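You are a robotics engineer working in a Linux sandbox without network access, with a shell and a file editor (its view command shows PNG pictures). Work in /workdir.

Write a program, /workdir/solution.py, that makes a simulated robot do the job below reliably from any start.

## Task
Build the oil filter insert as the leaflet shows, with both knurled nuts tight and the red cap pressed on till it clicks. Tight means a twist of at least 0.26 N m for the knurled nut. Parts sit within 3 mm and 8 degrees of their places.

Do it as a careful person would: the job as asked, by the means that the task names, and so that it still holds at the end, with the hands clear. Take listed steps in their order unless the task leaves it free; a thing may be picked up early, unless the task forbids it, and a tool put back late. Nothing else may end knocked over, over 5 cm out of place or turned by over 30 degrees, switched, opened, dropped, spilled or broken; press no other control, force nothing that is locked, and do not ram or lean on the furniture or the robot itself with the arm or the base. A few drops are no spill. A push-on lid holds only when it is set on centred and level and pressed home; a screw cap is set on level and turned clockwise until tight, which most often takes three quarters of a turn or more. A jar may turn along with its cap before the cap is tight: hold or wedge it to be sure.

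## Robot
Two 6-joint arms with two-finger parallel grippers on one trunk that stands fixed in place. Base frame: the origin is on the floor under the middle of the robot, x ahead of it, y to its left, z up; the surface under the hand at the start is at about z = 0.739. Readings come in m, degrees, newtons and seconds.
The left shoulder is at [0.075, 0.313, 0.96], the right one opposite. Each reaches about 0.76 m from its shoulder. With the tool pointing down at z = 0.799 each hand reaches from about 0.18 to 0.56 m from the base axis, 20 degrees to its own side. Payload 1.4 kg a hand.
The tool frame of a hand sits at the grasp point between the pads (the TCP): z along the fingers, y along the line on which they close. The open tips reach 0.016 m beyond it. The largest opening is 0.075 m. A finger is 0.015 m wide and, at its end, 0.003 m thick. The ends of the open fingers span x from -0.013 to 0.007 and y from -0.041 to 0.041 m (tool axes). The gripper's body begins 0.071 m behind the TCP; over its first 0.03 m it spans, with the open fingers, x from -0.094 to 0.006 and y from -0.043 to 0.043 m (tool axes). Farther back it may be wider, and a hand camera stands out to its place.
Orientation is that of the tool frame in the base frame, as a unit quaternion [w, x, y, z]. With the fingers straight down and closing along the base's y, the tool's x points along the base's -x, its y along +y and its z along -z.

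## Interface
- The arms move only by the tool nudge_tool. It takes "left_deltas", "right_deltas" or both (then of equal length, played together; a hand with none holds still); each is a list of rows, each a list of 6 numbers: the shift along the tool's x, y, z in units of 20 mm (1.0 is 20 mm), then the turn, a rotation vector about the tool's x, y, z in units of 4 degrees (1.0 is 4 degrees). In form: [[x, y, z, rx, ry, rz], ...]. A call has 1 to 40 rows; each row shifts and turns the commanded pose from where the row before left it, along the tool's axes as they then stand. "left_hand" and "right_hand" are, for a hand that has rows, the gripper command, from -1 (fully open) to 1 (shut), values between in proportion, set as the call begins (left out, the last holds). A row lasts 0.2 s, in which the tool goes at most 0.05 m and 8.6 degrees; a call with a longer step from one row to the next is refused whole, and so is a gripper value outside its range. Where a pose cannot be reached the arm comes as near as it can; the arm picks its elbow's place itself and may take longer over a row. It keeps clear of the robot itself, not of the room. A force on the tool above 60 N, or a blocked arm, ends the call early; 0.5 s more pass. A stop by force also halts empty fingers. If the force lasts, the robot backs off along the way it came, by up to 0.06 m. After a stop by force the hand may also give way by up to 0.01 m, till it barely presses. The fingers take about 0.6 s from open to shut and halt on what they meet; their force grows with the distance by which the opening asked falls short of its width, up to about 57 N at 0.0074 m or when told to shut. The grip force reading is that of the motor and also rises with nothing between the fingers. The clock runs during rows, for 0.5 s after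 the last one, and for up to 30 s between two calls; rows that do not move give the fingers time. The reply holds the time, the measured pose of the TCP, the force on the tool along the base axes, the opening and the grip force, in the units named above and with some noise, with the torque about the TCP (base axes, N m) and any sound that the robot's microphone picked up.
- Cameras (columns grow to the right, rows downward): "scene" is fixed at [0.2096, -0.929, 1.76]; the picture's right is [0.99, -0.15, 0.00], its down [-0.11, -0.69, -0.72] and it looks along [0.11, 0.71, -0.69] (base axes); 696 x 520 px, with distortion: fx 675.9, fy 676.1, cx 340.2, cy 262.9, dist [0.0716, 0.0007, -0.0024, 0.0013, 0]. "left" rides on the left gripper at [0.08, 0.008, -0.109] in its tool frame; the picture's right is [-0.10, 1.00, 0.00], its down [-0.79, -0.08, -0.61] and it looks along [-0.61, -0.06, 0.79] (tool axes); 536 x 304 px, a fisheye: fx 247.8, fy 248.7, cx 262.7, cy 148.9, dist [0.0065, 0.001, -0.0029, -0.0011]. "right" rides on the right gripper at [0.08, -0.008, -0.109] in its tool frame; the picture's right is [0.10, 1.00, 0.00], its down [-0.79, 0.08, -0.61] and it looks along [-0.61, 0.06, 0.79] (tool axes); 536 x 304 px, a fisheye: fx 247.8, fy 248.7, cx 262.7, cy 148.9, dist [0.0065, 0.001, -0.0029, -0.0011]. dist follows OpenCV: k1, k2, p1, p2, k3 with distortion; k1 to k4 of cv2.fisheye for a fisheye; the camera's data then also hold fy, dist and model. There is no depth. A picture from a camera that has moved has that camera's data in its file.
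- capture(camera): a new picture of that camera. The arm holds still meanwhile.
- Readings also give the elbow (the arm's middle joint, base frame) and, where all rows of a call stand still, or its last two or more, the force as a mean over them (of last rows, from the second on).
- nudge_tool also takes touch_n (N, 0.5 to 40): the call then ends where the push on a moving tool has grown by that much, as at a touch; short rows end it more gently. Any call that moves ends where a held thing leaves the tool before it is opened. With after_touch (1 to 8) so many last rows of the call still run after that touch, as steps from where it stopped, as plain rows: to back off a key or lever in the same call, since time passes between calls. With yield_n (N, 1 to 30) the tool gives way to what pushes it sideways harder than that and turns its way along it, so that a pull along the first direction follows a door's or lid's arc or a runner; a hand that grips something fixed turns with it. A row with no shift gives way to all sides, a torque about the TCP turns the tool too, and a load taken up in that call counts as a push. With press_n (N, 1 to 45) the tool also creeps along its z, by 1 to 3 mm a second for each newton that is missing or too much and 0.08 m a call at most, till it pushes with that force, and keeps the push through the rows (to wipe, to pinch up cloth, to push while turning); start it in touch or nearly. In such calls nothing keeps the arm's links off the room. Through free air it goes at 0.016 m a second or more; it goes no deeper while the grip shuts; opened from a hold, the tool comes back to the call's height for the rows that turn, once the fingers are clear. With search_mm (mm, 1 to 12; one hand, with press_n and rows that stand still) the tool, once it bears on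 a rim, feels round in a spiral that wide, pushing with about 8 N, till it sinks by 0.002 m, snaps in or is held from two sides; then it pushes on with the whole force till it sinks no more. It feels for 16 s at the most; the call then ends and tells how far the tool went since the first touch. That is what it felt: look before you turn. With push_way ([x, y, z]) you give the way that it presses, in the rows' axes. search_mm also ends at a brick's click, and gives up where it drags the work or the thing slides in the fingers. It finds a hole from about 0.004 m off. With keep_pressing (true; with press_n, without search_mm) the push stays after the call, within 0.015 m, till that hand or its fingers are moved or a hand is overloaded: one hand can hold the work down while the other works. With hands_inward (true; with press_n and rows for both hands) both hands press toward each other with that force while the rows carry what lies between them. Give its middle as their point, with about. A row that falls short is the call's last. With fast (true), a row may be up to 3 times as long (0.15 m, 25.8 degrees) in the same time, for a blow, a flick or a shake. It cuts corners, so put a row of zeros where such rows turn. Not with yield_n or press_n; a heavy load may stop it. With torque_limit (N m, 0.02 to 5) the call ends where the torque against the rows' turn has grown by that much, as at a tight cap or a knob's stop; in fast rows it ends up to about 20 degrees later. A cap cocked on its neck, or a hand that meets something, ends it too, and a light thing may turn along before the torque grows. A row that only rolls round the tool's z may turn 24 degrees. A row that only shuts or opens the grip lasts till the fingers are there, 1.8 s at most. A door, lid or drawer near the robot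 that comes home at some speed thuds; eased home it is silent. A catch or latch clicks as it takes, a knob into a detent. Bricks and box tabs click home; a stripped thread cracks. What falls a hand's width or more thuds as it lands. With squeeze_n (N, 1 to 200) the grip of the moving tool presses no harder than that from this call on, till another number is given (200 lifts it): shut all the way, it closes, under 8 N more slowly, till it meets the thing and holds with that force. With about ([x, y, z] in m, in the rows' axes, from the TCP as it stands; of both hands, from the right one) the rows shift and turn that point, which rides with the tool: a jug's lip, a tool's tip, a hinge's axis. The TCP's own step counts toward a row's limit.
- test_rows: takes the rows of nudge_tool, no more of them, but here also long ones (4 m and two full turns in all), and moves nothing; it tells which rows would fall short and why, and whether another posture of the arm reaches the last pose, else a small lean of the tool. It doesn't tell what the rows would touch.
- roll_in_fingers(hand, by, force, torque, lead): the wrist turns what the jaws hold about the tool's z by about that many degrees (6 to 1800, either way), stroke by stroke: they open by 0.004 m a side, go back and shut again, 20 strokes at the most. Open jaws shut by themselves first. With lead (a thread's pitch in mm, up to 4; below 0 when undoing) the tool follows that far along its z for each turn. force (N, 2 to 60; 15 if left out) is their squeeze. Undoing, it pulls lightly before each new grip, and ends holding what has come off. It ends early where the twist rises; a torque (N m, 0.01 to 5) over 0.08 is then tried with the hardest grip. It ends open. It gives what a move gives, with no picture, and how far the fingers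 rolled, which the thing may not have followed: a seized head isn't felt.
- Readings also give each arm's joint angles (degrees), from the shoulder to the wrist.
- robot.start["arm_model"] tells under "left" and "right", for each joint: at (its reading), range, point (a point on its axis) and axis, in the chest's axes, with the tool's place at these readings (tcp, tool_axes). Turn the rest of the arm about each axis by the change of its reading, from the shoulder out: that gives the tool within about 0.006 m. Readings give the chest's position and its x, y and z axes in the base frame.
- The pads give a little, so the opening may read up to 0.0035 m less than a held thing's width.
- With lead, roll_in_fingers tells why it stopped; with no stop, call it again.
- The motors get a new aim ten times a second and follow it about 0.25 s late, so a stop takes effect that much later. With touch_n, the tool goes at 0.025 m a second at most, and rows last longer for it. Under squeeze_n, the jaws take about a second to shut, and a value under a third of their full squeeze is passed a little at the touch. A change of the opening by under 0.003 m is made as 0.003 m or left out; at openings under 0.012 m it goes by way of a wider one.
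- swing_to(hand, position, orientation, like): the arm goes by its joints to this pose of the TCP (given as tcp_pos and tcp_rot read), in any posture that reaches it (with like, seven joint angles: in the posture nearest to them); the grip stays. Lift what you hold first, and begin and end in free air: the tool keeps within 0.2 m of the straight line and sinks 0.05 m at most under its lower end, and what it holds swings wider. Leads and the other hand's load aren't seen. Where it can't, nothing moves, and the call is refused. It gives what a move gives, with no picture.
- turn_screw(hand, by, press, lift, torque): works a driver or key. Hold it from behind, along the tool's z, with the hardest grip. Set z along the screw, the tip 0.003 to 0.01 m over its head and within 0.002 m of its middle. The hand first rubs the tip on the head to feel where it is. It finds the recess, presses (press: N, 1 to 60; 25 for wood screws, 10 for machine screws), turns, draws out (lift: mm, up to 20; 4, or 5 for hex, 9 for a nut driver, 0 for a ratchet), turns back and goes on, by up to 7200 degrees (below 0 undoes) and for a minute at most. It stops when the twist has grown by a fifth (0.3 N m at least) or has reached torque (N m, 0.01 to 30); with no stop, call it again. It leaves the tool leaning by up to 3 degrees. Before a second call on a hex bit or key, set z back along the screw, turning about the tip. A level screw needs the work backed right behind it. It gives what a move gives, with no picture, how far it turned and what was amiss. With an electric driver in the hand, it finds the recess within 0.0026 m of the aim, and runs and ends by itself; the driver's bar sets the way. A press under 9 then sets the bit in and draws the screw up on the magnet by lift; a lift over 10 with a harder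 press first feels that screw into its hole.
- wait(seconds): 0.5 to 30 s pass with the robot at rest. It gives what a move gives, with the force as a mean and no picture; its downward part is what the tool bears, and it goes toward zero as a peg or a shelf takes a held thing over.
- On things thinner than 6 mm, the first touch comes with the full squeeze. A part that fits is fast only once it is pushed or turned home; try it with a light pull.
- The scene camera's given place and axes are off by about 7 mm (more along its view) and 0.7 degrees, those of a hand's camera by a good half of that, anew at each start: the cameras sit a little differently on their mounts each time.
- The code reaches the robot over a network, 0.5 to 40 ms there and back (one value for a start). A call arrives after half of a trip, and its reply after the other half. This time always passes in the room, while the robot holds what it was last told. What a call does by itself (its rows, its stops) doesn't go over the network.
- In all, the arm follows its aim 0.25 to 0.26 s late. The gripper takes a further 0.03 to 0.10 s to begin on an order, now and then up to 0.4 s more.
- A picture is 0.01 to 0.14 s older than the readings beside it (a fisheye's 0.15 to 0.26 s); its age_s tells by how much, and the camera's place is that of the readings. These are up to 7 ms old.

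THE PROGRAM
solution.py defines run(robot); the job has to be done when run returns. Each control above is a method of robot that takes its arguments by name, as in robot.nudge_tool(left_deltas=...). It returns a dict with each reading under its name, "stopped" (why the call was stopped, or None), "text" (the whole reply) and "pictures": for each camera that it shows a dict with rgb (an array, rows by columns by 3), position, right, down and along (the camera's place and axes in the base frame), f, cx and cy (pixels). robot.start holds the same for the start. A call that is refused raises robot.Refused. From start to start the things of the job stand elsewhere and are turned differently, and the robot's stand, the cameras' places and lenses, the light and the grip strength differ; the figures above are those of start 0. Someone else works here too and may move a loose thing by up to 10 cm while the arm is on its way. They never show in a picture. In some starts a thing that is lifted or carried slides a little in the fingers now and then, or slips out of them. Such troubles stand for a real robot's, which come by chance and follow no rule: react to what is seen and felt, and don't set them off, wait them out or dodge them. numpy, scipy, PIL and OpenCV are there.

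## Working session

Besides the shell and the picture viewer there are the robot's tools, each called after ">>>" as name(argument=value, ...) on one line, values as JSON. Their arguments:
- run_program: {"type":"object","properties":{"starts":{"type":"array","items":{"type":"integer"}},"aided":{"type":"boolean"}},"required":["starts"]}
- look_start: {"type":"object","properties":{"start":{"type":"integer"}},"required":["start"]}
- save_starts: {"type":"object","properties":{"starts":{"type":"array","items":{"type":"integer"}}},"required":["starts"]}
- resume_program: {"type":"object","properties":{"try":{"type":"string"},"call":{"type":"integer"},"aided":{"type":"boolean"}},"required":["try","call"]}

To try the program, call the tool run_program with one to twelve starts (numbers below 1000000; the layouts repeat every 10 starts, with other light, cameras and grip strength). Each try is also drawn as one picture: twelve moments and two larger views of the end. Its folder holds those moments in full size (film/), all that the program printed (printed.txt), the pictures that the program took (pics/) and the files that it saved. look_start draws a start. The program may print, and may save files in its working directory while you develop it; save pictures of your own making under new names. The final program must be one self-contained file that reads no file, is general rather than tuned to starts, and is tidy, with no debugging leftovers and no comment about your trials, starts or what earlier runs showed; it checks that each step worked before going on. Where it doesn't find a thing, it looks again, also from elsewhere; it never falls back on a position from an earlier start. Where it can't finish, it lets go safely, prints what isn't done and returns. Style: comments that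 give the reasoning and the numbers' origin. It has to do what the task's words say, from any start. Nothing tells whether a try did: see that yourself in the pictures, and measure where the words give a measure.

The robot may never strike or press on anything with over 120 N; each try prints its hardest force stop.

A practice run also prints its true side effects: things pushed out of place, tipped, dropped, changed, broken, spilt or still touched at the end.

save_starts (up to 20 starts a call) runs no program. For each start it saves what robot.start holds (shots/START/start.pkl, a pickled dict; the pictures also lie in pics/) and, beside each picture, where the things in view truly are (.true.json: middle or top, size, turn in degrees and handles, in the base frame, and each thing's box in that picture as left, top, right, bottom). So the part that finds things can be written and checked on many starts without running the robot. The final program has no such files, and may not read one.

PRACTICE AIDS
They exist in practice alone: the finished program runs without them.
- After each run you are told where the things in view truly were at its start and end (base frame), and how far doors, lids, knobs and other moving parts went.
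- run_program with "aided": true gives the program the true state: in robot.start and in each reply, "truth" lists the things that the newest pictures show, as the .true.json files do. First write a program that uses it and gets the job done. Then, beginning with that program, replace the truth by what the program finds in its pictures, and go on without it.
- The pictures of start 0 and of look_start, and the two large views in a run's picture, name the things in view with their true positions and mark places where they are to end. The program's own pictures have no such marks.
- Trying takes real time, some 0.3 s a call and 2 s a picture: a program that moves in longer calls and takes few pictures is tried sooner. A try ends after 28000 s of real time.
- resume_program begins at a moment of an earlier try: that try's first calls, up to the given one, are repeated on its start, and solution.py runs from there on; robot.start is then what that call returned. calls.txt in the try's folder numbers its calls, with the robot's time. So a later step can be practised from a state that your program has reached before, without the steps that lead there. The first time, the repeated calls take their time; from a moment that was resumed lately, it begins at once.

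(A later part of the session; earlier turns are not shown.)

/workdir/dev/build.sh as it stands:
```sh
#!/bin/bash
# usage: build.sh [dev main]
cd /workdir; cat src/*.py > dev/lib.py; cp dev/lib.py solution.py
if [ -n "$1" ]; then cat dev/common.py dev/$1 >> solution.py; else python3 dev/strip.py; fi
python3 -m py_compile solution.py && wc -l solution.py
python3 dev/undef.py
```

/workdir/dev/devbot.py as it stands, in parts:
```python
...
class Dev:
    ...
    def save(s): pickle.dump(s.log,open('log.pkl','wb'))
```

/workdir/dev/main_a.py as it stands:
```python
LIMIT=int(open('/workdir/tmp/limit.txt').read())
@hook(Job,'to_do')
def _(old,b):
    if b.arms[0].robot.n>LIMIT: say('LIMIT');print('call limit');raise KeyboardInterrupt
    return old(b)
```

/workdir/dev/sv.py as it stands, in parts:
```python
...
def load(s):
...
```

>>> run_program(starts=[92,93,94,95,96,97,98,99,100,101], aided=false)

```text
start 92: the program ran to its end; ended at 1823 s after 845 calls; force stops 0; side effects: none; picture: runs/089_start92/film.png
truly, at the start (base frame, m): filter candle middle [0.449, 0.291, 0.804], turned -92.0 degrees; filter candle middle [0.505, 0.288, 0.804], turned -92.0 degrees; filter candle middle [0.447, 0.235, 0.804], turned -92.0 degrees; filter candle middle [0.503, 0.232, 0.804], turned -92.0 degrees; filter candle middle [0.492, -0.105, 0.804], turned -83.0 degrees; filter candle middle [0.548, -0.098, 0.804], turned -83.0 degrees; filter candle middle [0.5, -0.161, 0.804], turned -83.0 degrees; filter candle middle [0.555, -0.154, 0.804], turned -83.0 degrees; distance tube middle [0.525, 0.481, 0.815], turned -101.0 degrees; distance tube middle [0.504, 0.367, 0.815], turned -101.0 degrees; bronze bush middle [0.426, 0.449,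 0.747], turned -129.0 degrees; drive shaft middle [0.514, 0.424, 0.819], turned -101.0 degrees; top plate middle [0.529, -0.278, 0.744], turned -88.0 degrees; gear wheel middle [0.393, -0.076, 0.74], turned 79.0 degrees; retaining cap middle [0.583, 0.219, 0.74], turned 79.0 degrees; knurled nut middle [0.527, -0.04, 0.741], turned 82.0 degrees
truly, at the end (base frame, m): filter candle middle [0.526, 0.115, 0.82], turned -83.0 degrees; filter candle middle [0.53, 0.019, 0.82], turned -118.0 degrees; filter candle middle [0.506, 0.048, 0.82], turned -128.0 degrees; filter candle middle [0.597, 0.117, 0.82], turned -103.0 degrees; filter candle middle [0.619, 0.088, 0.82], turned -83.0 degrees; filter candle middle [0.621, 0.051, 0.82], turned -63.0 degrees; filter candle middle [0.505, 0.085, 0.82], turned -59.0 degrees; filter candle middle [0.6, 0.02, 0.82], turned -69.0 degrees; distance tube middle [0.561, 0.128, 0.823], turned -178.0 degrees; distance tube middle [0.565, 0.008, 0.823], turned -125.0 degrees; bronze bush middle [0.563, 0.068, 0.77], turned -168.0 degrees; top plate middle [0.563, 0.069, 0.884], turned -89.0 degrees; gear wheel middle [0.563, 0.069, 0.903], turned 91.0 degrees; retaining cap middle [0.563, 0.069, 0.918], turned 65.0 degrees; knurled nut middle [0.565, 0.008, 0.887], turned 11.0 degrees; knurled nut middle [0.562, 0.128, 0.887], turned -63.0 degrees
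The oil filter insert is built.

start 93: the program ran to its end; ended at 1894 s after 870 calls; force stops 0; side effects: none; picture: runs/089_start93/film.png
truly, at the start (base frame, m): filter candle middle [0.373, 0.377, 0.802], turned -79.0 degrees; filter candle middle [0.428, 0.388, 0.802], turned -79.0 degrees; filter candle middle [0.384, 0.322, 0.802], turned -79.0 degrees; filter candle middle [0.439, 0.333, 0.802], turned -79.0 degrees; filter candle middle [0.471, -0.008, 0.802], turned -88.0 degrees; filter candle middle [0.527, -0.006, 0.802], turned -88.0 degrees; filter candle middle [0.474, -0.064, 0.802], turned -88.0 degrees; filter candle middle [0.53, -0.062, 0.802], turned -88.0 degrees; distance tube middle [0.377, 0.578, 0.813], turned -94.0 degrees; distance tube middle [0.368, 0.463, 0.813], turned -94.0 degrees; bronze bush middle [0.527, 0.344, 0.745], turned 39.0 degrees; drive shaft middle [0.372, 0.52, 0.817], turned -94.0 degrees; top plate middle [0.593, -0.191, 0.742], turned 13.0 degrees; gear wheel middle [0.355, -0.099, 0.738], turned -98.0 degrees; retaining cap middle [0.247, 0.508, 0.738], turned -43.0 degrees; knurled nut middle [0.426, -0.25, 0.739], turned -118.0 degrees
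truly, at the end (base frame, m): filter candle middle [0.528, 0.128, 0.818], turned -91.0 degrees; filter candle middle [0.502, 0.193, 0.818], turned -127.0 degrees; filter candle middle [0.509, 0.095, 0.818], turned -101.0 degrees; filter candle middle [0.525, 0.164, 0.818], turned -97.0 degrees; filter candle middle [0.431, 0.188, 0.818], turned -56.0 degrees; filter candle middle [0.438, 0.091, 0.818], turned -84.0 degrees; filter candle middle [0.412, 0.157, 0.818], turned -61.0 degrees; filter candle middle [0.414, 0.12, 0.818], turned -123.0 degrees; distance tube middle [0.475, 0.082, 0.821], turned -156.0 degrees; bronze bush middle [0.47, 0.141, 0.768], turned -10.0 degrees; drive shaft middle [0.47, 0.142, 0.837], turned -176.0 degrees; top plate middle [0.47, 0.142, 0.882], turned 94.0 degrees; gear wheel middle [0.47, 0.142, 0.9], turned -84.0 degrees; retaining cap middle [0.47, 0.142, 0.916], turned -136.0 degrees; knurled nut middle [0.474, 0.082, 0.885], turned -83.0 degrees; knurled nut middle [0.466, 0.202, 0.885], turned 65.0 degrees
Looking again, since something keeps the hand from the candle.
Found a stray cap.
The oil filter insert is built.

start 94: the program ran to its end; ended at 2123 s after 952 calls; force stops 1, the hardest at 81 N; side effects: none; picture: runs/089_start94/film.png
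truly, at the start (base frame, m): filter candle middle [0.325, 0.239, 0.807], turned -107.0 degrees; filter candle middle [0.378, 0.223, 0.807], turned -107.0 degrees; filter candle middle [0.308, 0.186, 0.807], turned -107.0 degrees; filter candle middle [0.362, 0.169, 0.807], turned -107.0 degrees; filter candle middle [0.452, -0.162, 0.807], turned -92.0 degrees; filter candle middle [0.508, -0.164, 0.807], turned -92.0 degrees; filter candle middle [0.45, -0.218, 0.807], turned -92.0 degrees; filter candle middle [0.506, -0.22, 0.807], turned -92.0 degrees; distance tube middle [0.415, 0.426, 0.818], turned -75.0 degrees; distance tube middle [0.444, 0.314, 0.818], turned -75.0 degrees; bronze bush middle [0.561, 0.118, 0.75], turned -82.0 degrees; drive shaft middle [0.43, 0.37, 0.822], turned -75.0 degrees; top plate middle [0.439, -0.354, 0.747], turned -99.0 degrees; gear wheel middle [0.305, -0.095, 0.743], turned -133.0 degrees; retaining cap middle [0.326, 0.014, 0.743], turned -164.0 degrees; knurled nut middle [0.303, -0.349, 0.744], turned 39.0 degrees
truly, at the end (base frame, m): filter candle middle [0.516, 0.042, 0.823], turned -138.0 degrees; filter candle middle [0.535, 0.01, 0.823], turned -153.0 degrees; filter candle middle [0.438, -0.05, 0.823], turned -82.0 degrees; filter candle middle [0.445, 0.046, 0.823], turned -83.0 degrees; filter candle middle [0.418, -0.019, 0.823], turned -95.0 degrees; filter candle middle [0.532, -0.027, 0.823], turned -72.0 degrees; filter candle middle [0.421, 0.019, 0.823], turned -66.0 degrees; filter candle middle [0.509, -0.055, 0.823], turned -74.0 degrees; distance tube middle [0.481, 0.055, 0.826], turned -111.0 degrees; distance tube middle [0.473, -0.064, 0.826], turned -108.0 degrees; bronze bush middle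 [0.476, -0.005, 0.773], turned -142.0 degrees; drive shaft middle [0.477, -0.005, 0.842], turned 139.0 degrees; top plate middle [0.477, -0.004, 0.887], turned -95.0 degrees; gear wheel middle [0.476, -0.004, 0.906], turned -130.0 degrees; retaining cap middle [0.477, -0.005, 0.921], turned -159.0 degrees; knurled nut middle [0.473, -0.064, 0.89], turned 110.0 degrees
Looking again, since the left arm was stopped in row 5 (left hand): the force on the tool passed its limit at 81 N (the readings are from after the stop); the commanded pose is now the measured one.
Found a stray bush.
Found a stray shaft.
The oil filter insert is built.

start 95: the program ran to its end; ended at 2085 s after 985 calls; force stops 0; side effects: none; picture: runs/089_start95/film.png
truly, at the start (base frame, m): filter candle middle [0.449, 0.222, 0.809], turned -86.0 degrees; filter candle middle [0.504, 0.227, 0.809], turned -86.0 degrees; filter candle middle [0.453, 0.167, 0.809], turned -86.0 degrees; filter candle middle [0.509, 0.171, 0.809], turned -86.0 degrees; filter candle middle [0.376, -0.137, 0.809], turned -101.0 degrees; filter candle middle [0.431, -0.148, 0.809], turned -101.0 degrees; filter candle middle [0.365, -0.192, 0.809], turned -101.0 degrees; filter candle middle [0.42, -0.203, 0.809], turned -101.0 degrees; distance tube middle [0.472, 0.423, 0.819], turned -123.0 degrees; distance tube middle [0.408, 0.326, 0.819], turned -123.0 degrees; bronze bush middle [0.608, 0.251, 0.752], turned -173.0 degrees; drive shaft middle [0.44, 0.374, 0.823], turned -123.0 degrees; top plate middle [0.529, -0.34, 0.748], turned 98.0 degrees; gear wheel middle [0.367, 0.057, 0.744], turned 125.0 degrees; retaining cap middle [0.385, 0.173, 0.745], turned -123.0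 degrees; knurled nut middle [0.578, 0.191, 0.745], turned 106.0 degrees
truly, at the end (base frame, m): filter candle middle [0.598, 0.032, 0.825], turned -122.0 degrees; filter candle middle [0.578, 0.063, 0.825], turned -98.0 degrees; filter candle middle [0.596, -0.005, 0.825], turned -91.0 degrees; filter candle middle [0.508, 0.067, 0.825], turned -125.0 degrees; filter candle middle [0.501, -0.03, 0.825], turned -137.0 degrees; filter candle middle [0.482, 0.002, 0.825], turned -84.0 degrees; filter candle middle [0.572, -0.035, 0.825], turned -101.0 degrees; filter candle middle [0.484, 0.039, 0.825], turned -106.0 degrees; distance tube middle [0.536, -0.044, 0.827], turned -169.0 degrees; bronze bush middle [0.539, 0.017, 0.775], turned -65.0 degrees; drive shaft middle [0.539, 0.017, 0.844], turned -177.0 degrees; top plate middle [0.539, 0.017, 0.888], turned 86.0 degrees; gear wheel middle [0.538, 0.016, 0.907], turned 94.0 degrees; retaining cap middle [0.539, 0.017, 0.922], turned -147.0 degrees; knurled nut middle [0.536, -0.043, 0.891], turned 80.0 degrees; knurled nut middle [0.543, 0.077, 0.891], turned 34.0 degrees
Looking again, since the top plate slipped out of the fingers.
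Looking again, since the nut is not where it should be.
The oil filter insert is built.

start 96: the program ran to its end; ended at 1919 s after 900 calls; force stops 0; side effects: none; picture: runs/089_start96/film.png
truly, at the start (base frame, m): filter candle middle [0.467, 0.229, 0.809], turned -103.0 degrees; filter candle middle [0.521, 0.217, 0.809], turned -103.0 degrees; filter candle middle [0.454, 0.174, 0.809], turned -103.0 degrees; filter candle middle [0.509, 0.162, 0.809], turned -103.0 degrees; filter candle middle [0.424, -0.158, 0.809], turned -87.0 degrees; filter candle middle [0.48, -0.155, 0.809], turned -87.0 degrees; filter candle middle [0.427, -0.214, 0.809], turned -87.0 degrees; filter candle middle [0.483, -0.211, 0.809], turned -87.0 degrees; distance tube middle [0.567, 0.418, 0.82], turned -94.0 degrees; distance tube middle [0.559, 0.302, 0.82], turned -94.0 degrees; bronze bush middle [0.383, 0.063, 0.752], turned -48.0 degrees; drive shaft middle [0.563, 0.36, 0.824], turned -94.0 degrees; top plate middle [0.616, -0.349, 0.748], turned 3.0 degrees; gear wheel middle [0.385, -0.041, 0.744], turned -11.0 degrees; retaining cap middle [0.467, 0.347, 0.745], turned -15.0 degrees; knurled nut middle [0.456, 0.099, 0.745], turned 171.0 degrees
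truly, at the end (base frame, m): filter candle middle [0.538, 0.037, 0.825], turned -87.0 degrees; filter candle middle [0.628, 0.004, 0.825], turned -30.0 degrees; filter candle middle [0.608, 0.034, 0.825], turned -107.0 degrees; filter candle middle [0.513, -0.029, 0.825], turned -92.0 degrees; filter candle middle [0.514, 0.008, 0.825], turned -67.0 degrees; filter candle middle [0.627, -0.033, 0.825], turned -67.0 degrees; filter candle middle [0.534, -0.059, 0.825], turned -103.0 degrees; filter candle middle [0.604, -0.062, 0.825], turned -77.0 degrees; distance tube middle [0.573, 0.047, 0.828], turned -172.0 degrees; distance tube middle [0.569, -0.073, 0.828], turned -112.0 degrees; bronze bush middle [0.57, -0.012, 0.775], turned -123.0 degrees; top plate middle [0.571, -0.012, 0.889], turned 87.0 degrees; gear wheel middle [0.571, -0.011, 0.907], turned -12.0 degrees; retaining cap middle [0.57, -0.012, 0.923], turned -59.0 degrees; knurled nut middle [0.573, 0.048, 0.892], turned 150.0 degrees; knurled nut middle [0.569, -0.072, 0.892], turned -38.0 degrees
Looking again, since the nut is not where it should be.
The oil filter insert is built.

start 97: the program ran to its end; ended at 1813 s after 870 calls; force stops 0; side effects: none; picture: runs/089_start97/film.png
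truly, at the start (base frame, m): filter candle middle [0.372, 0.3, 0.815], turned -92.0 degrees; filter candle middle [0.428, 0.298, 0.815], turned -92.0 degrees; filter candle middle [0.37, 0.244, 0.815], turned -92.0 degrees; filter candle middle [0.426, 0.242, 0.815], turned -92.0 degrees; filter candle middle [0.489, -0.063, 0.815], turned -73.0 degrees; filter candle middle [0.543, -0.047, 0.815], turned -73.0 degrees; filter candle middle [0.506, -0.117, 0.815], turned -73.0 degrees; filter candle middle [0.56, -0.1, 0.815], turned -73.0 degrees; distance tube middle [0.535, 0.511, 0.825], turned -84.0 degrees; distance tube middle [0.547, 0.396, 0.825], turned -84.0 degrees; bronze bush middle [0.33, 0.011, 0.758], turned 0.0 degrees; drive shaft middle [0.541, 0.454, 0.83], turned -84.0 degrees; top plate middle [0.496, -0.264, 0.754], turned 108.0 degrees; gear wheel middle [0.347, -0.24, 0.75], turned 151.0 degrees; retaining cap middle [0.577, 0.26, 0.751], turned 59.0 degrees; knurled nut middle [0.427, -0.043, 0.751], turned 101.0 degrees
truly, at the end (base frame, m): filter candle middle [0.578, 0.118, 0.831], turned -139.0 degrees; filter candle middle [0.493, 0.041, 0.831], turned -114.0 degrees; filter candle middle [0.553, 0.145, 0.831], turned -109.0 degrees; filter candle middle [0.483, 0.138, 0.831], turned -59.0 degrees; filter candle middle [0.582, 0.081, 0.831], turned -54.0 degrees; filter candle middle [0.469, 0.069, 0.831], turned -104.0 degrees; filter candle middle [0.564, 0.049, 0.831], turned -65.0 degrees; filter candle middle [0.464, 0.106, 0.831], turned -49.0 degrees; distance tube middle [0.529, 0.034, 0.833], turned -120.0 degrees; distance tube middle [0.518, 0.153, 0.833], turned -94.0 degrees; top plate middle [0.523, 0.093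, 0.895], turned 96.0 degrees; gear wheel middle [0.522, 0.094, 0.913], turned -175.0 degrees; retaining cap middle [0.522, 0.093, 0.928], turned 39.0 degrees; knurled nut middle [0.53, 0.034, 0.898], turned 105.0 degrees; knurled nut middle [0.517, 0.153, 0.898], turned 136.0 degrees; red hydraulic hose middle [0.466, -0.416, 0.749]
The oil filter insert is built.

start 98: the program ran to its end; ended at 1883 s after 880 calls; force stops 0; side effects: none; picture: runs/089_start98/film.png
truly, at the start (base frame, m): filter candle middle [0.413, 0.223, 0.81], turned -73.0 degrees; filter candle middle [0.467, 0.239, 0.81], turned -73.0 degrees; filter candle middle [0.429, 0.169, 0.81], turned -73.0 degrees; filter candle middle [0.483, 0.185, 0.81], turned -73.0 degrees; filter candle middle [0.418, -0.134, 0.81], turned -87.0 degrees; filter candle middle [0.473, -0.13, 0.81], turned -87.0 degrees; filter candle middle [0.421, -0.189, 0.81], turned -87.0 degrees; filter candle middle [0.477, -0.186, 0.81], turned -87.0 degrees; distance tube middle [0.525, 0.437, 0.821], turned -58.0 degrees; distance tube middle [0.587, 0.338, 0.821], turned -58.0 degrees; bronze bush middle [0.427, 0.379, 0.753], turned 179.0 degrees; drive shaft middle [0.556, 0.388, 0.825], turned -58.0 degrees; top plate middle [0.53, -0.344, 0.749], turned -73.0 degrees; gear wheel middle [0.339, -0.216, 0.745], turned 96.0 degrees; retaining cap middle [0.321, 0.046, 0.746], turned 51.0 degrees; knurled nut middle [0.345, -0.008, 0.746], turned 63.0 degrees
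truly, at the end (base frame, m): filter candle middle [0.472, -0.045, 0.826], turned -93.0 degrees; filter candle middle [0.548, 0.048, 0.826], turned -93.0 degrees; filter candle middle [0.452, -0.014, 0.826], turned -114.0 degrees; filter candle middle [0.477, 0.052, 0.826], turned -54.0 degrees; filter candle middle [0.568, 0.017, 0.826], turned -87.0 degrees; filter candle middle [0.566, -0.02, 0.826], turned -53.0 degrees; filter candle middle [0.454, 0.023, 0.826], turned -47.0 degrees; filter candle middle [0.542, -0.048, 0.826], turned -74.0 degrees; distance tube middle [0.513, 0.062, 0.829], turned -139.0 degrees; top plate middle [0.51, 0.001, 0.89], turned -93.0 degrees; gear wheel middle [0.509, 0.001, 0.908], turned 87.0 degrees; retaining cap middle [0.509, 0.001, 0.923], turned 56.0 degrees; knurled nut middle [0.513, 0.062, 0.893], turned 84.0 degrees; knurled nut middle [0.507, -0.058, 0.893], turned 173.0 degrees; red hydraulic hose middle [0.398, -0.517, 0.744]; clamping nut middle [0.466, 0.517, 0.746], turned -93.0 degrees
Looking again, since the right arm fell short.
The oil filter insert is built.

start 99: the program ran to its end; ended at 1950 s after 935 calls; force stops 0; side effects: none; picture: runs/089_start99/film.png
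truly, at the start (base frame, m): filter candle middle [0.502, 0.186, 0.812], turned -86.0 degrees; filter candle middle [0.558, 0.19, 0.812], turned -86.0 degrees; filter candle middle [0.506, 0.13, 0.812], turned -86.0 degrees; filter candle middle [0.562, 0.134, 0.812], turned -86.0 degrees; filter candle middle [0.382, -0.18, 0.812], turned -78.0 degrees; filter candle middle [0.437, -0.168, 0.812], turned -78.0 degrees; filter candle middle [0.394, -0.235, 0.812], turned -78.0 degrees; filter candle middle [0.448, -0.223, 0.812], turned -78.0 degrees; distance tube middle [0.493, 0.395, 0.823], turned -54.0 degrees; distance tube middle [0.561, 0.302, 0.823], turned -54.0 degrees; bronze bush middle [0.394, 0.274, 0.755], turned -54.0 degrees; drive shaft middle [0.527, 0.349, 0.827], turned -54.0 degrees; top plate middle [0.648, -0.341, 0.751], turned -169.0 degrees; gear wheel middle [0.503, -0.373, 0.747], turned -107.0 degrees; retaining cap middle [0.446, -0.061, 0.748], turned -177.0 degrees; knurled nut middle [0.482, 0.067, 0.748], turned -161.0 degrees
truly, at the end (base frame, m): filter candle middle [0.591, 0.01, 0.828], turned -90.0 degrees; filter candle middle [0.506, -0.065, 0.828], turned -140.0 degrees; filter candle middle [0.53, -0.093, 0.828], turned -104.0 degrees; filter candle middle [0.503, -0.029, 0.828], turned -105.0 degrees; filter candle middle [0.62, -0.055, 0.828], turned -50.0 degrees; filter candle middle [0.616, -0.018, 0.828], turned -60.0 degrees; filter candle middle [0.521, 0.003, 0.828], turned -55.0 degrees; filter candle middle [0.6, -0.087, 0.828], turned -70.0 degrees; distance tube middle [0.566, -0.101, 0.831], turned -79.0 degrees; distance tube middle [0.555, 0.019, 0.831], turned -113.0 degrees; bronze bush middle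 [0.56, -0.042, 0.778], turned -69.0 degrees; drive shaft middle [0.561, -0.042, 0.847], turned -85.0 degrees; top plate middle [0.561, -0.041, 0.892], turned -85.0 degrees; gear wheel middle [0.56, -0.042, 0.91], turned -87.0 degrees; retaining cap middle [0.561, -0.042, 0.925], turned -163.0 degrees; knurled nut middle [0.555, 0.018, 0.895], turned -150.0 degrees
Looking again, since the right arm was stopped in row 18 (right hand): the arm was blocked; the commanded pose is now the measured one.
Looking again, since the right arm fell short.
The oil filter insert is built.

start 100: the program ran to its end; ended at 1711 s after 775 calls; force stops 0; side effects: none; picture: runs/089_start100/film.png
truly, at the start (base frame, m): filter candle middle [0.41, 0.287, 0.811], turned -86.0 degrees; filter candle middle [0.465, 0.291, 0.811], turned -86.0 degrees; filter candle middle [0.414, 0.231, 0.811], turned -86.0 degrees; filter candle middle [0.47, 0.235, 0.811], turned -86.0 degrees; filter candle middle [0.38, -0.123, 0.811], turned -89.0 degrees; filter candle middle [0.436, -0.122, 0.811], turned -89.0 degrees; filter candle middle [0.381, -0.179, 0.811], turned -89.0 degrees; filter candle middle [0.437, -0.178, 0.811], turned -89.0 degrees; distance tube middle [0.312, 0.464, 0.821], turned -84.0 degrees; distance tube middle [0.324, 0.348, 0.821], turned -84.0 degrees; bronze bush middle [0.312, 0.239, 0.754], turned -147.0 degrees; drive shaft middle [0.318, 0.406, 0.826], turned -84.0 degrees; top plate middle [0.48, -0.3, 0.75], turned -93.0 degrees; gear wheel middle [0.312, 0.013, 0.746], turned 176.0 degrees; retaining cap middle [0.409, 0.397, 0.747], turned -70.0 degrees; knurled nut middle [0.315, -0.076, 0.747], turned -8.0 degrees
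truly, at the end (base frame, m): filter candle middle [0.505, 0.102, 0.827], turned -110.0 degrees; filter candle middle [0.435, 0.096, 0.827], turned -71.0 degrees; filter candle middle [0.529, 0.074, 0.827], turned -127.0 degrees; filter candle middle [0.442, 0.0, 0.827], turned -101.0 degrees; filter candle middle [0.532, 0.037, 0.827], turned -76.0 degrees; filter candle middle [0.415, 0.065, 0.827], turned -56.0 degrees; filter candle middle [0.419, 0.028, 0.827], turned -91.0 degrees; filter candle middle [0.513, 0.005, 0.827], turned -70.0 degrees; distance tube middle [0.47, 0.111, 0.829], turned -177.0 degrees; distance tube middle [0.478, -0.009, 0.829], turned -131.0 degrees; bronze bush middle [0.474, 0.051, 0.777], turned -161.0 degrees; drive shaft middle [0.474, 0.051, 0.846], turned -176.0 degrees; top plate middle [0.473, 0.051, 0.891], turned -86.0 degrees; gear wheel middle [0.474, 0.051, 0.909], turned -177.0 degrees; retaining cap middle [0.474, 0.051, 0.924], turned -120.0 degrees; knurled nut middle [0.469, 0.111, 0.894], turned 19.0 degrees
The oil filter insert is built.

start 101: the program ran to its end; ended at 1898 s after 894 calls; force stops 0; side effects: none; picture: runs/089_start101/film.png
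truly, at the start (base frame, m): filter candle middle [0.487, 0.209, 0.806], turned -94.0 degrees; filter candle middle [0.543, 0.205, 0.806], turned -94.0 degrees; filter candle middle [0.484, 0.153, 0.806], turned -94.0 degrees; filter candle middle [0.54, 0.149, 0.806], turned -94.0 degrees; filter candle middle [0.498, -0.122, 0.806], turned -103.0 degrees; filter candle middle [0.552, -0.135, 0.806], turned -103.0 degrees; filter candle middle [0.485, -0.177, 0.806], turned -103.0 degrees; filter candle middle [0.54, -0.19, 0.806], turned -103.0 degrees; distance tube middle [0.491, 0.444, 0.816], turned -116.0 degrees; distance tube middle [0.439, 0.34, 0.816], turned -116.0 degrees; bronze bush middle [0.631, 0.158, 0.749], turned -132.0 degrees; drive shaft middle [0.465, 0.392, 0.82], turned -116.0 degrees; top plate middle [0.524, -0.329, 0.745], turned -96.0 degrees; gear wheel middle [0.376, -0.211, 0.741], turned -92.0 degrees; retaining cap middle [0.686, 0.289, 0.742], turned 158.0 degrees; knurled nut middle [0.408, 0.106, 0.742], turned -160.0 degrees
truly, at the end (base frame, m): filter candle middle [0.555, 0.051, 0.822], turned -85.0 degrees; filter candle middle [0.529, -0.014, 0.822], turned 160.0 degrees; filter candle middle [0.531, 0.022, 0.822], turned -110.0 degrees; filter candle middle [0.625, 0.046, 0.822], turned -104.0 degrees; filter candle middle [0.548, -0.046, 0.822], turned -165.0 degrees; filter candle middle [0.642, -0.022, 0.822], turned -87.0 degrees; filter candle middle [0.645, 0.015, 0.822], turned -149.0 degrees; filter candle middle [0.619, -0.051, 0.822], turned -81.0 degrees; distance tube middle [0.583, -0.06, 0.824], turned -159.0 degrees; distance tube middle [0.591, 0.06, 0.824], turned 179.0 degrees; top plate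 middle [0.586, 0.0, 0.885], turned -94.0 degrees; gear wheel middle [0.586, 0.001, 0.904], turned -69.0 degrees; retaining cap middle [0.586, 0.0, 0.919], turned 134.0 degrees; knurled nut middle [0.583, -0.06, 0.888], turned 100.0 degrees; knurled nut middle [0.591, 0.06, 0.888], turned 116.0 degrees; shaft holder middle [0.462, 0.39, 0.762], turned -116.0 degrees
The oil filter insert is built.
```

```bash
cd /workdir; ls runs/089_start99 runs/089_start99/film; ls runs/089_start99/pics | wc -l; python3 - <<'E'
from PIL import Image
import glob
ims=[]
for s in range(92,102):
    f=sorted(glob.glob(f'/workdir/runs/089_start{s}/pics/*.png'),key=lambda p:int(p.split('/')[-1].split('_')[0]))[-1]
    ims.append(Image.open(f).convert('RGB').rotate(180));print(s,f.split('/')[-1],ims[-1].size)
W=Image.new('RGB',(536*3,304*4))
for k,i in enumerate(ims): W.paste(i,(536*(k%3),304*(k//3)))
W.save('/workdir/tmp/ends.png')
E
```

```text
runs/089_start99:
calls.txt
film
film.png
pics
printed.txt
solution.py

runs/089_start99/film:
00_0s.png
01_60s.png
02_101s.png
03_172s.png
04_304s.png
05_498s.png
06_683s.png
07_935s.png
08_1154s.png
09_1421s.png
10_1661s.png
11_1950s.png
278
92 907_left.png (536, 304)
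93 934_left.png (536, 304)
94 1016_left.png (536, 304)
95 1050_right.png (536, 304)
96 963_left.png (536, 304)
97 932_left.png (536, 304)
98 943_left.png (536, 304)
99 997_right.png (536, 304)
100 834_left.png (536, 304)
101 955_left.png (536, 304)
```

View /workdir/tmp/ends.png

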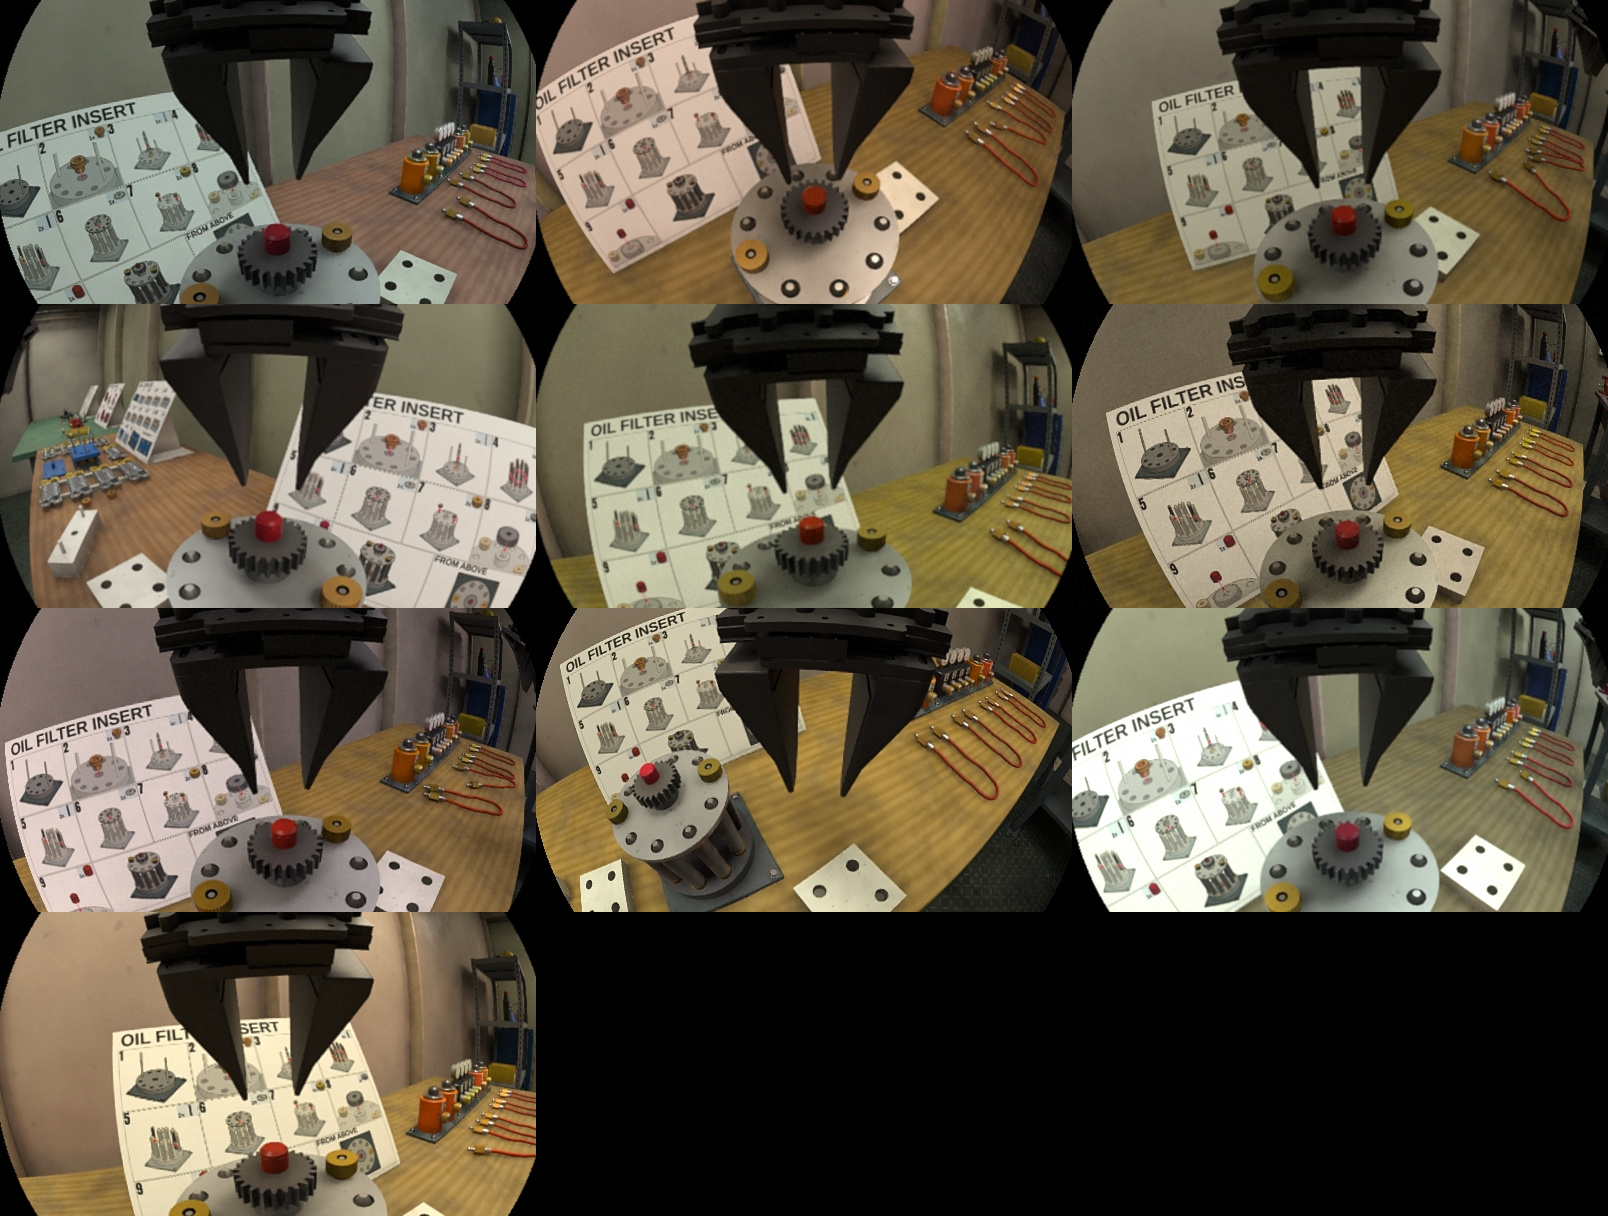

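View /workdir/runs/089_start99/film.png

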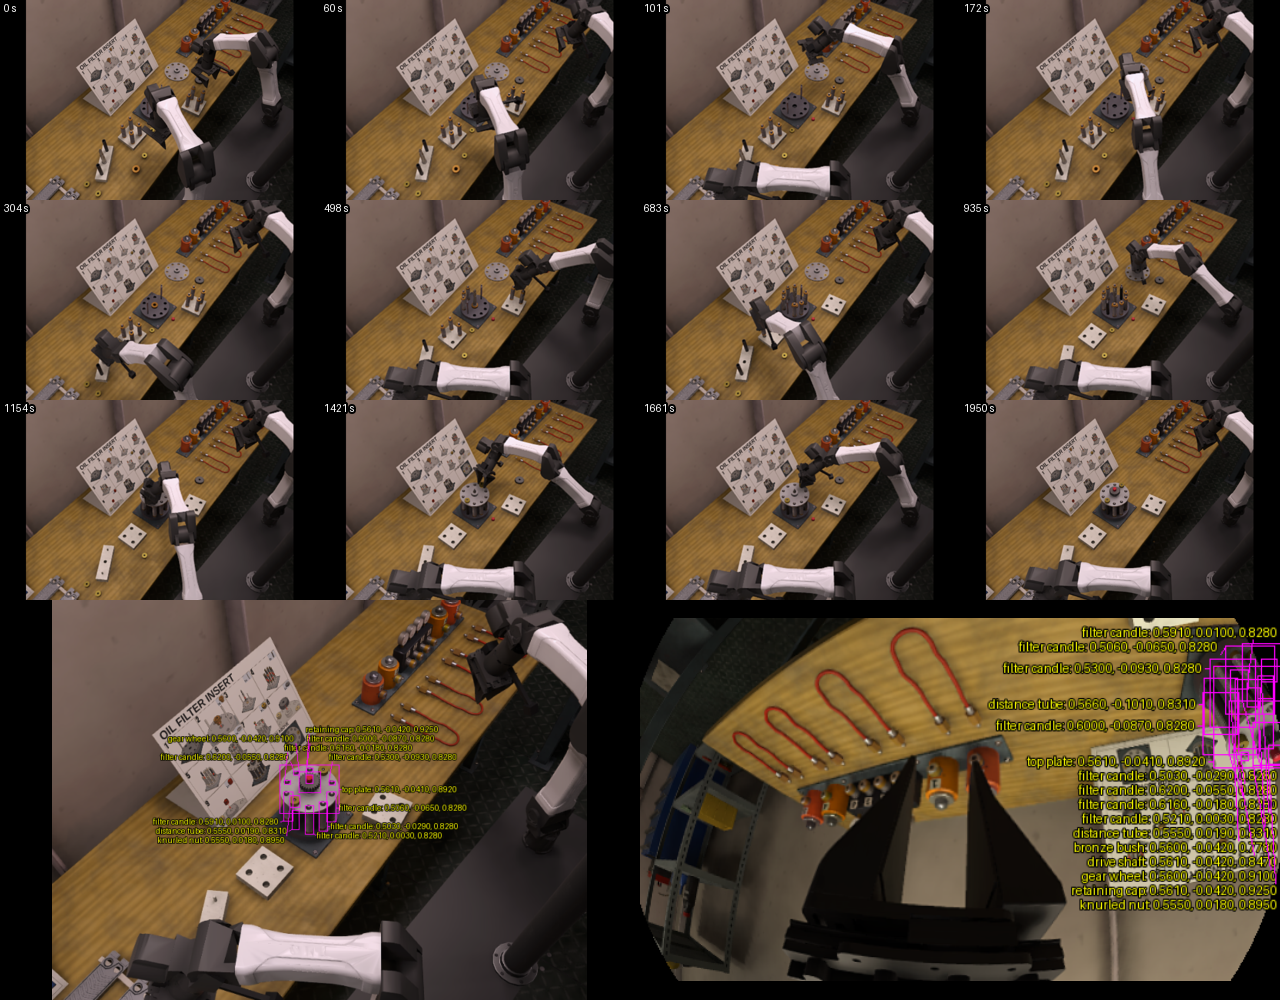

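```bash
cd /workdir; cat > dev/t115.py <<'E'
import sys,glob,json,numpy as np
run,lo,hi=sys.argv[1],int(sys.argv[2]),int(sys.argv[3])
L=[l.split() for l in open(f'/workdir/runs/{run}/calls.txt') if l[0].isdigit()]
P=sorted(glob.glob(f'/workdir/runs/{run}/pics/*.png'),key=lambda p:int(p.split('/')[-1].split('_')[0]))
P=[p for p in P if not p.split('/')[-1].startswith('000')]
out=[];t0=0;k=0
for n,t,_,name in [l[:4] for l in L]:
    s='%.1f'%(float(t)-t0) if name=='nudge_tool' else ''
    if name=='capture':
        try: pos=np.round(np.array(json.load(open(P[k][:-3]+'json'))['position'])*100).astype(int).tolist()
        except Exception as e: pos=''
        s='[%s %s %s]\n'%(n,P[k].split('/')[-1][:-4],pos);k+=1
    t0=float(t)
    if lo<=int(n)<=hi and s: out.append(s)
print(*out)
E
python3 dev/t115.py 089_start99 835 935
```

```text
1.5 1.3 1.9 1.6 1.7 [841 903_right [37, -39, 81]]
 5.9 [844 906_right [45, -11, 103]]
 [846 908_right [45, -11, 103]]
 2.1 1.5 1.3 1.3 1.5 2.4 2.3 [855 917_right [45, -11, 101]]
 5.1 [858 920_right [30, -10, 84]]
 2.1 1.6 1.3 1.9 1.3 1.7 [866 928_right [31, -10, 80]]
 6.0 [869 931_right [44, -11, 102]]
 2.0 1.3 1.3 1.3 1.6 4.7 1.3 5.9 1.3 4.0 1.5 2.4 [883 946_right [44, -11, 101]]
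 5.9 2.0 4.9 [888 951_left [34, 32, 107]]
 3.8 [891 954_left [28, 11, 108]]
 3.0 [894 957_left [37, 22, 104]]
 2.9 [897 960_left [33, 20, 108]]
 3.1 [900 963_left [37, 6, 106]]
 2.6 [903 966_left [32, 1, 104]]
 6.6 [906 969_left [45, 23, 107]]
 4.5 [909 972_left [45, 28, 104]]
 5.0 4.3 [913 976_right [38, -50, 107]]
 2.5 [916 979_right [43, -40, 105]]
 3.1 [919 982_right [27, -44, 108]]
 4.1 [922 985_right [49, -33, 106]]
 2.6 [925 988_right [54, -36, 102]]
 7.1 [928 991_right [35, -7, 109]]
 2.6 [931 994_right [36, 2, 106]]
 2.7 [934 997_right [36, -13, 108]]
 14.7
```

```bash
cd /workdir; python3 dev/t115.py 089_start98 100 880 | cut -c1-110 | awk '{printf "%s ", $0} NR%2==0{print ""}'
```

```text
[100 127_right [42, -31, 103]]  4.8 [103 130_right [43, -23, 108]] 
 3.0 [106 133_right [49, -18, 108]]  3.8 [109 137_right [35, -14, 108]] 
 35.5 3.8 [113 142_left [31, 37, 90]]  2.2 1.5 1.3 1.9 1.6 1.7 [121 151_left [31, 37, 86]] 
 8.3 [124 154_left [42, 8, 93]]  2.0 1.3 1.4 1.3 1.5 1.3 1.5 1.6 1.3 1.5 3.3 [137 168_left [42, 8, 96]] 
 7.8 [140 172_left [40, 40, 95]]  2.3 1.5 1.4 1.9 1.7 3.1 [148 180_left [44, 39, 94]] 
 1.6 [151 183_left [44, 39, 94]]  7.4 [154 187_left [42, 8, 99]] 
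 2.1 1.3 1.3 1.3 1.5 1.7 1.5 2.7 [164 197_left [39, 10, 97]]  7.6 [167 201_left [32, 0, 90]] 
 2.1 1.6 1.3 1.9 1.3 2.5 [175 209_left [35, -2, 90]]  7.4 [178 213_left [50, 13, 94]] 
 2.0 1.3 1.4 1.3 1.5 1.5 1.4 1.5 2.9 [189 224_left [48, 15, 95]]  7.6 6.1 [193 229_right [33, -19, 92]] 
 2.4 1.5 1.3 2.0 1.3 2.5 [201 237_right [36, -18, 90]]  5.5 [204 241_right [50, -13, 94]] 
 2.0 1.3 1.3 1.4 1.5 1.5 1.3 1.5 3.0 [215 252_right [48, -15, 95]]  7.9 5.0 [219 257_left [32, 27, 94]] 
 1.9 1.6 1.3 1.9 1.3 2.5 [227 265_left [35, 27, 93]]  5.6 [230 269_left [44, 12, 97]] 
 2.0 1.4 1.3 1.3 1.5 1.6 1.3 1.5 2.5 [241 280_left [43, 13, 97]]  7.8 5.4 [245 285_right [33, -23, 95]] 
 2.2 1.5 1.4 1.9 1.3 2.5 [253 293_right [36, -22, 94]]  4.2 [256 296_right [44, -11, 98]] 
 2.0 1.4 1.3 1.3 1.5 1.5 1.4 1.5 2.7 [267 308_right [42, -11, 99]]  8.0 5.2 [271 312_left [37, 23, 98]] 
 2.8 1.5 1.3 1.9 1.3 2.6 [279 321_left [38, 22, 94]]  3.9 [282 324_left [37, 6, 98]] 
 2.1 1.3 1.3 1.4 1.5 1.5 1.3 1.3 1.6 2.9 [294 336_left [35, 5, 99]]  6.2 [297 340_left [27, 27, 93]] 
 2.1 1.6 1.3 1.9 1.3 2.5 [305 348_left [30, 26, 92]]  7.6 [308 351_left [38, 3, 96]] 
 2.0 1.3 1.3 1.3 1.6 1.5 1.3 1.5 2.6 [319 363_left [35, 5, 94]]  8.2 5.5 [323 367_right [28, -23, 95]] 
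 2.2 1.5 1.3 2.0 1.3 2.5 [331 375_right [31, -22, 93]]  5.9 [334 379_right [39, -7, 97]] 
 2.0 1.3 1.3 1.3 1.6 1.3 1.5 [343 388_right [39, -7, 93]]  1.7 [346 391_right [39, -7, 95]] 
 2.1 [349 394_right [38, -6, 97]]  1.8 1.4 1.3 1.3 1.5 1.4 1.5 1.5 [359 404_right [38, -6, 95]] 
 2.1 [362 407_right [39, -7, 97]]  2.0 1.4 1.3 1.3 1.5 1.7 1.4 1.5 2.7 [373 419_right [37, -10, 97]] 
 7.9 5.3 [377 423_left [30, 22, 96]]  1.9 1.6 1.3 1.9 1.3 2.5 [385 432_left [32, 21, 95]] 
 5.7 [388 435_left [39, 9, 99]]  2.0 1.3 1.3 1.3 1.6 1.5 1.3 1.5 2.8 [399 446_left [40, 9, 100]] 
 7.8 [402 449_left [36, 40, 90]]  2.0 1.3 1.3 1.9 1.3 3.0 [410 458_left [39, 41, 90]] 
 5.9 [413 461_left [48, 20, 102]]  1.8 1.3 1.3 1.3 1.6 1.7 1.9 1.9 1.9 1.6 1.3 1.3 2.3 [428 476_left [46, 23, 88]] 
 5.7 [431 479_left [45, 33, 92]]  2.0 1.5 1.3 2.0 1.3 2.9 [439 488_left [45, 33, 91]] 
 6.1 [442 491_left [39, 1, 104]]  1.8 1.3 1.4 1.3 1.5 2.0 1.9 1.7 1.7 1.7 1.6 1.3 1.3 2.8 [458 507_left [36, 1, 94]] 
 5.8 [461 511_left [38, 12, 108]]  4.1 [464 514_left [36, 35, 107]] 
 3.1 [467 517_left [25, 20, 108]]  3.2 [470 520_left [40, 26, 106]] 
 3.3 [473 523_left [30, 13, 109]]  2.9 [476 526_left [26, 6, 106]] 
 2.8 [479 529_left [30, 1, 104]]  3.1 [482 532_left [21, 11, 109]] 
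 4.9 6.3 [486 536_right [40, -51, 109]]  4.0 [489 540_right [49, -24, 109]] 
 4.9 [492 543_right [36, -23, 107]]  3.6 [495 546_right [28, -20, 107]] 
 5.4 [498 549_right [51, -31, 106]]  5.8 [501 552_right [33, -5, 109]] 
 2.5 [504 555_right [30, 3, 109]]  2.7 [507 558_right [29, -9, 110]] 
 24.7 [510 562_right [45, -45, 87]]  2.2 1.5 1.4 1.9 1.9 1.7 [518 570_right [45, -45, 82]] 
 1.8 [521 573_right [45, -45, 83]]  6.7 6.0 [525 577_right [46, -44, 85]] 
 1.9 1.4 1.3 1.3 1.5 1.6 2.3 4.8 6.0 4.3 [537 590_left [34, 25, 108]]  3.0 [540 593_left [21, 17, 108]] 
 4.0 [543 596_left [42, 31, 106]]  4.9 [546 599_left [52, 31, 106]] 
 5.9 [549 602_left [29, 17, 108]]  3.0 [552 605_left [27, 1, 108]] 
 2.3 [555 608_left [26, 11, 108]]  2.9 [558 611_left [25, 26, 107]] 
 3.2 5.0 [562 615_right [31, -42, 108]]  3.0 [565 618_right [38, -30, 108]] 
 3.2 [568 622_right [33, -17, 109]]  2.7 [571 625_right [37, -10, 107]] 
 3.2 [574 628_right [27, -21, 109]]  2.8 [577 631_right [22, -11, 107]] 
 3.3 [580 634_right [29, -1, 104]]  3.3 [583 637_right [30, 12, 103]] 
 26.4 [586 640_right [41, -40, 85]]  2.2 1.5 1.3 1.9 1.9 1.8 [594 649_right [40, -39, 81]] 
 1.8 [597 652_right [40, -39, 82]]  6.4 [600 655_right [38, 0, 103]] 
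 2.0 [603 658_right [38, 0, 104]]  1.8 1.6 1.3 1.3 1.5 2.2 2.3 [612 667_right [38, 0, 101]] 
 7.6 7.2 [616 671_left [27, 9, 87]]  2.1 1.5 1.3 2.0 1.3 1.7 [624 679_left [27, 9, 83]] 
 5.0 [627 683_left [40, 12, 102]]  1.8 1.3 1.3 1.3 1.6 1.3 1.3 2.3 [637 693_left [40, 12, 102]] 
 4.6 1.9 1.4 1.3 1.5 5.5 1.4 5.5 1.5 5.5 1.4 5.5 1.5 5.5 1.3 5.6 1.5 5.5 1.3 5.6 1.5 5.5 1.3 5.6 1.5 5.5 1.3 5  2.2 1.3 1.3 2.3 1.3 1.8 [734 794_right [49, -23, 84]] 
 4.4 [737 797_right [41, -12, 102]]  1.7 1.4 1.3 1.3 1.5 1.3 1.6 2.3 [747 807_right [41, -12, 103]] 
 4.3 1.9 1.3 1.3 1.5 5.8 1.1 5.5 1.6 5.7 1.1 5.7 1.5 5.8 2.1 5.6 1.5 5.7 1.3 5.6 1.5 5.7 1.3 5.5 1.6 5.7 1.1 5  2.0 1.5 1.3 1.9 1.6 1.7 [838 901_right [24, -30, 82]] 
 6.1 [841 904_right [40, -7, 104]]  [843 906_right [40, -7, 104]] 
 1.8 1.5 1.3 1.4 1.5 1.5 2.3 [852 915_right [40, -7, 103]]  7.0 5.5 [856 920_left [23, 14, 86]] 
 2.1 1.5 1.4 1.9 1.3 1.7 [864 928_left [23, 14, 82]]  5.3 [867 931_left [42, 9, 104]] 
 1.7 1.3 1.4 1.3 1.5 3.9 1.4 5.1 1.9 2.4 [879 943_left [41, 10, 104]]  6.2 
```

```bash
cd /workdir; dev/build.sh main_a.py
```

```text
2254 solution.py
ATTR? fit any 1734
```

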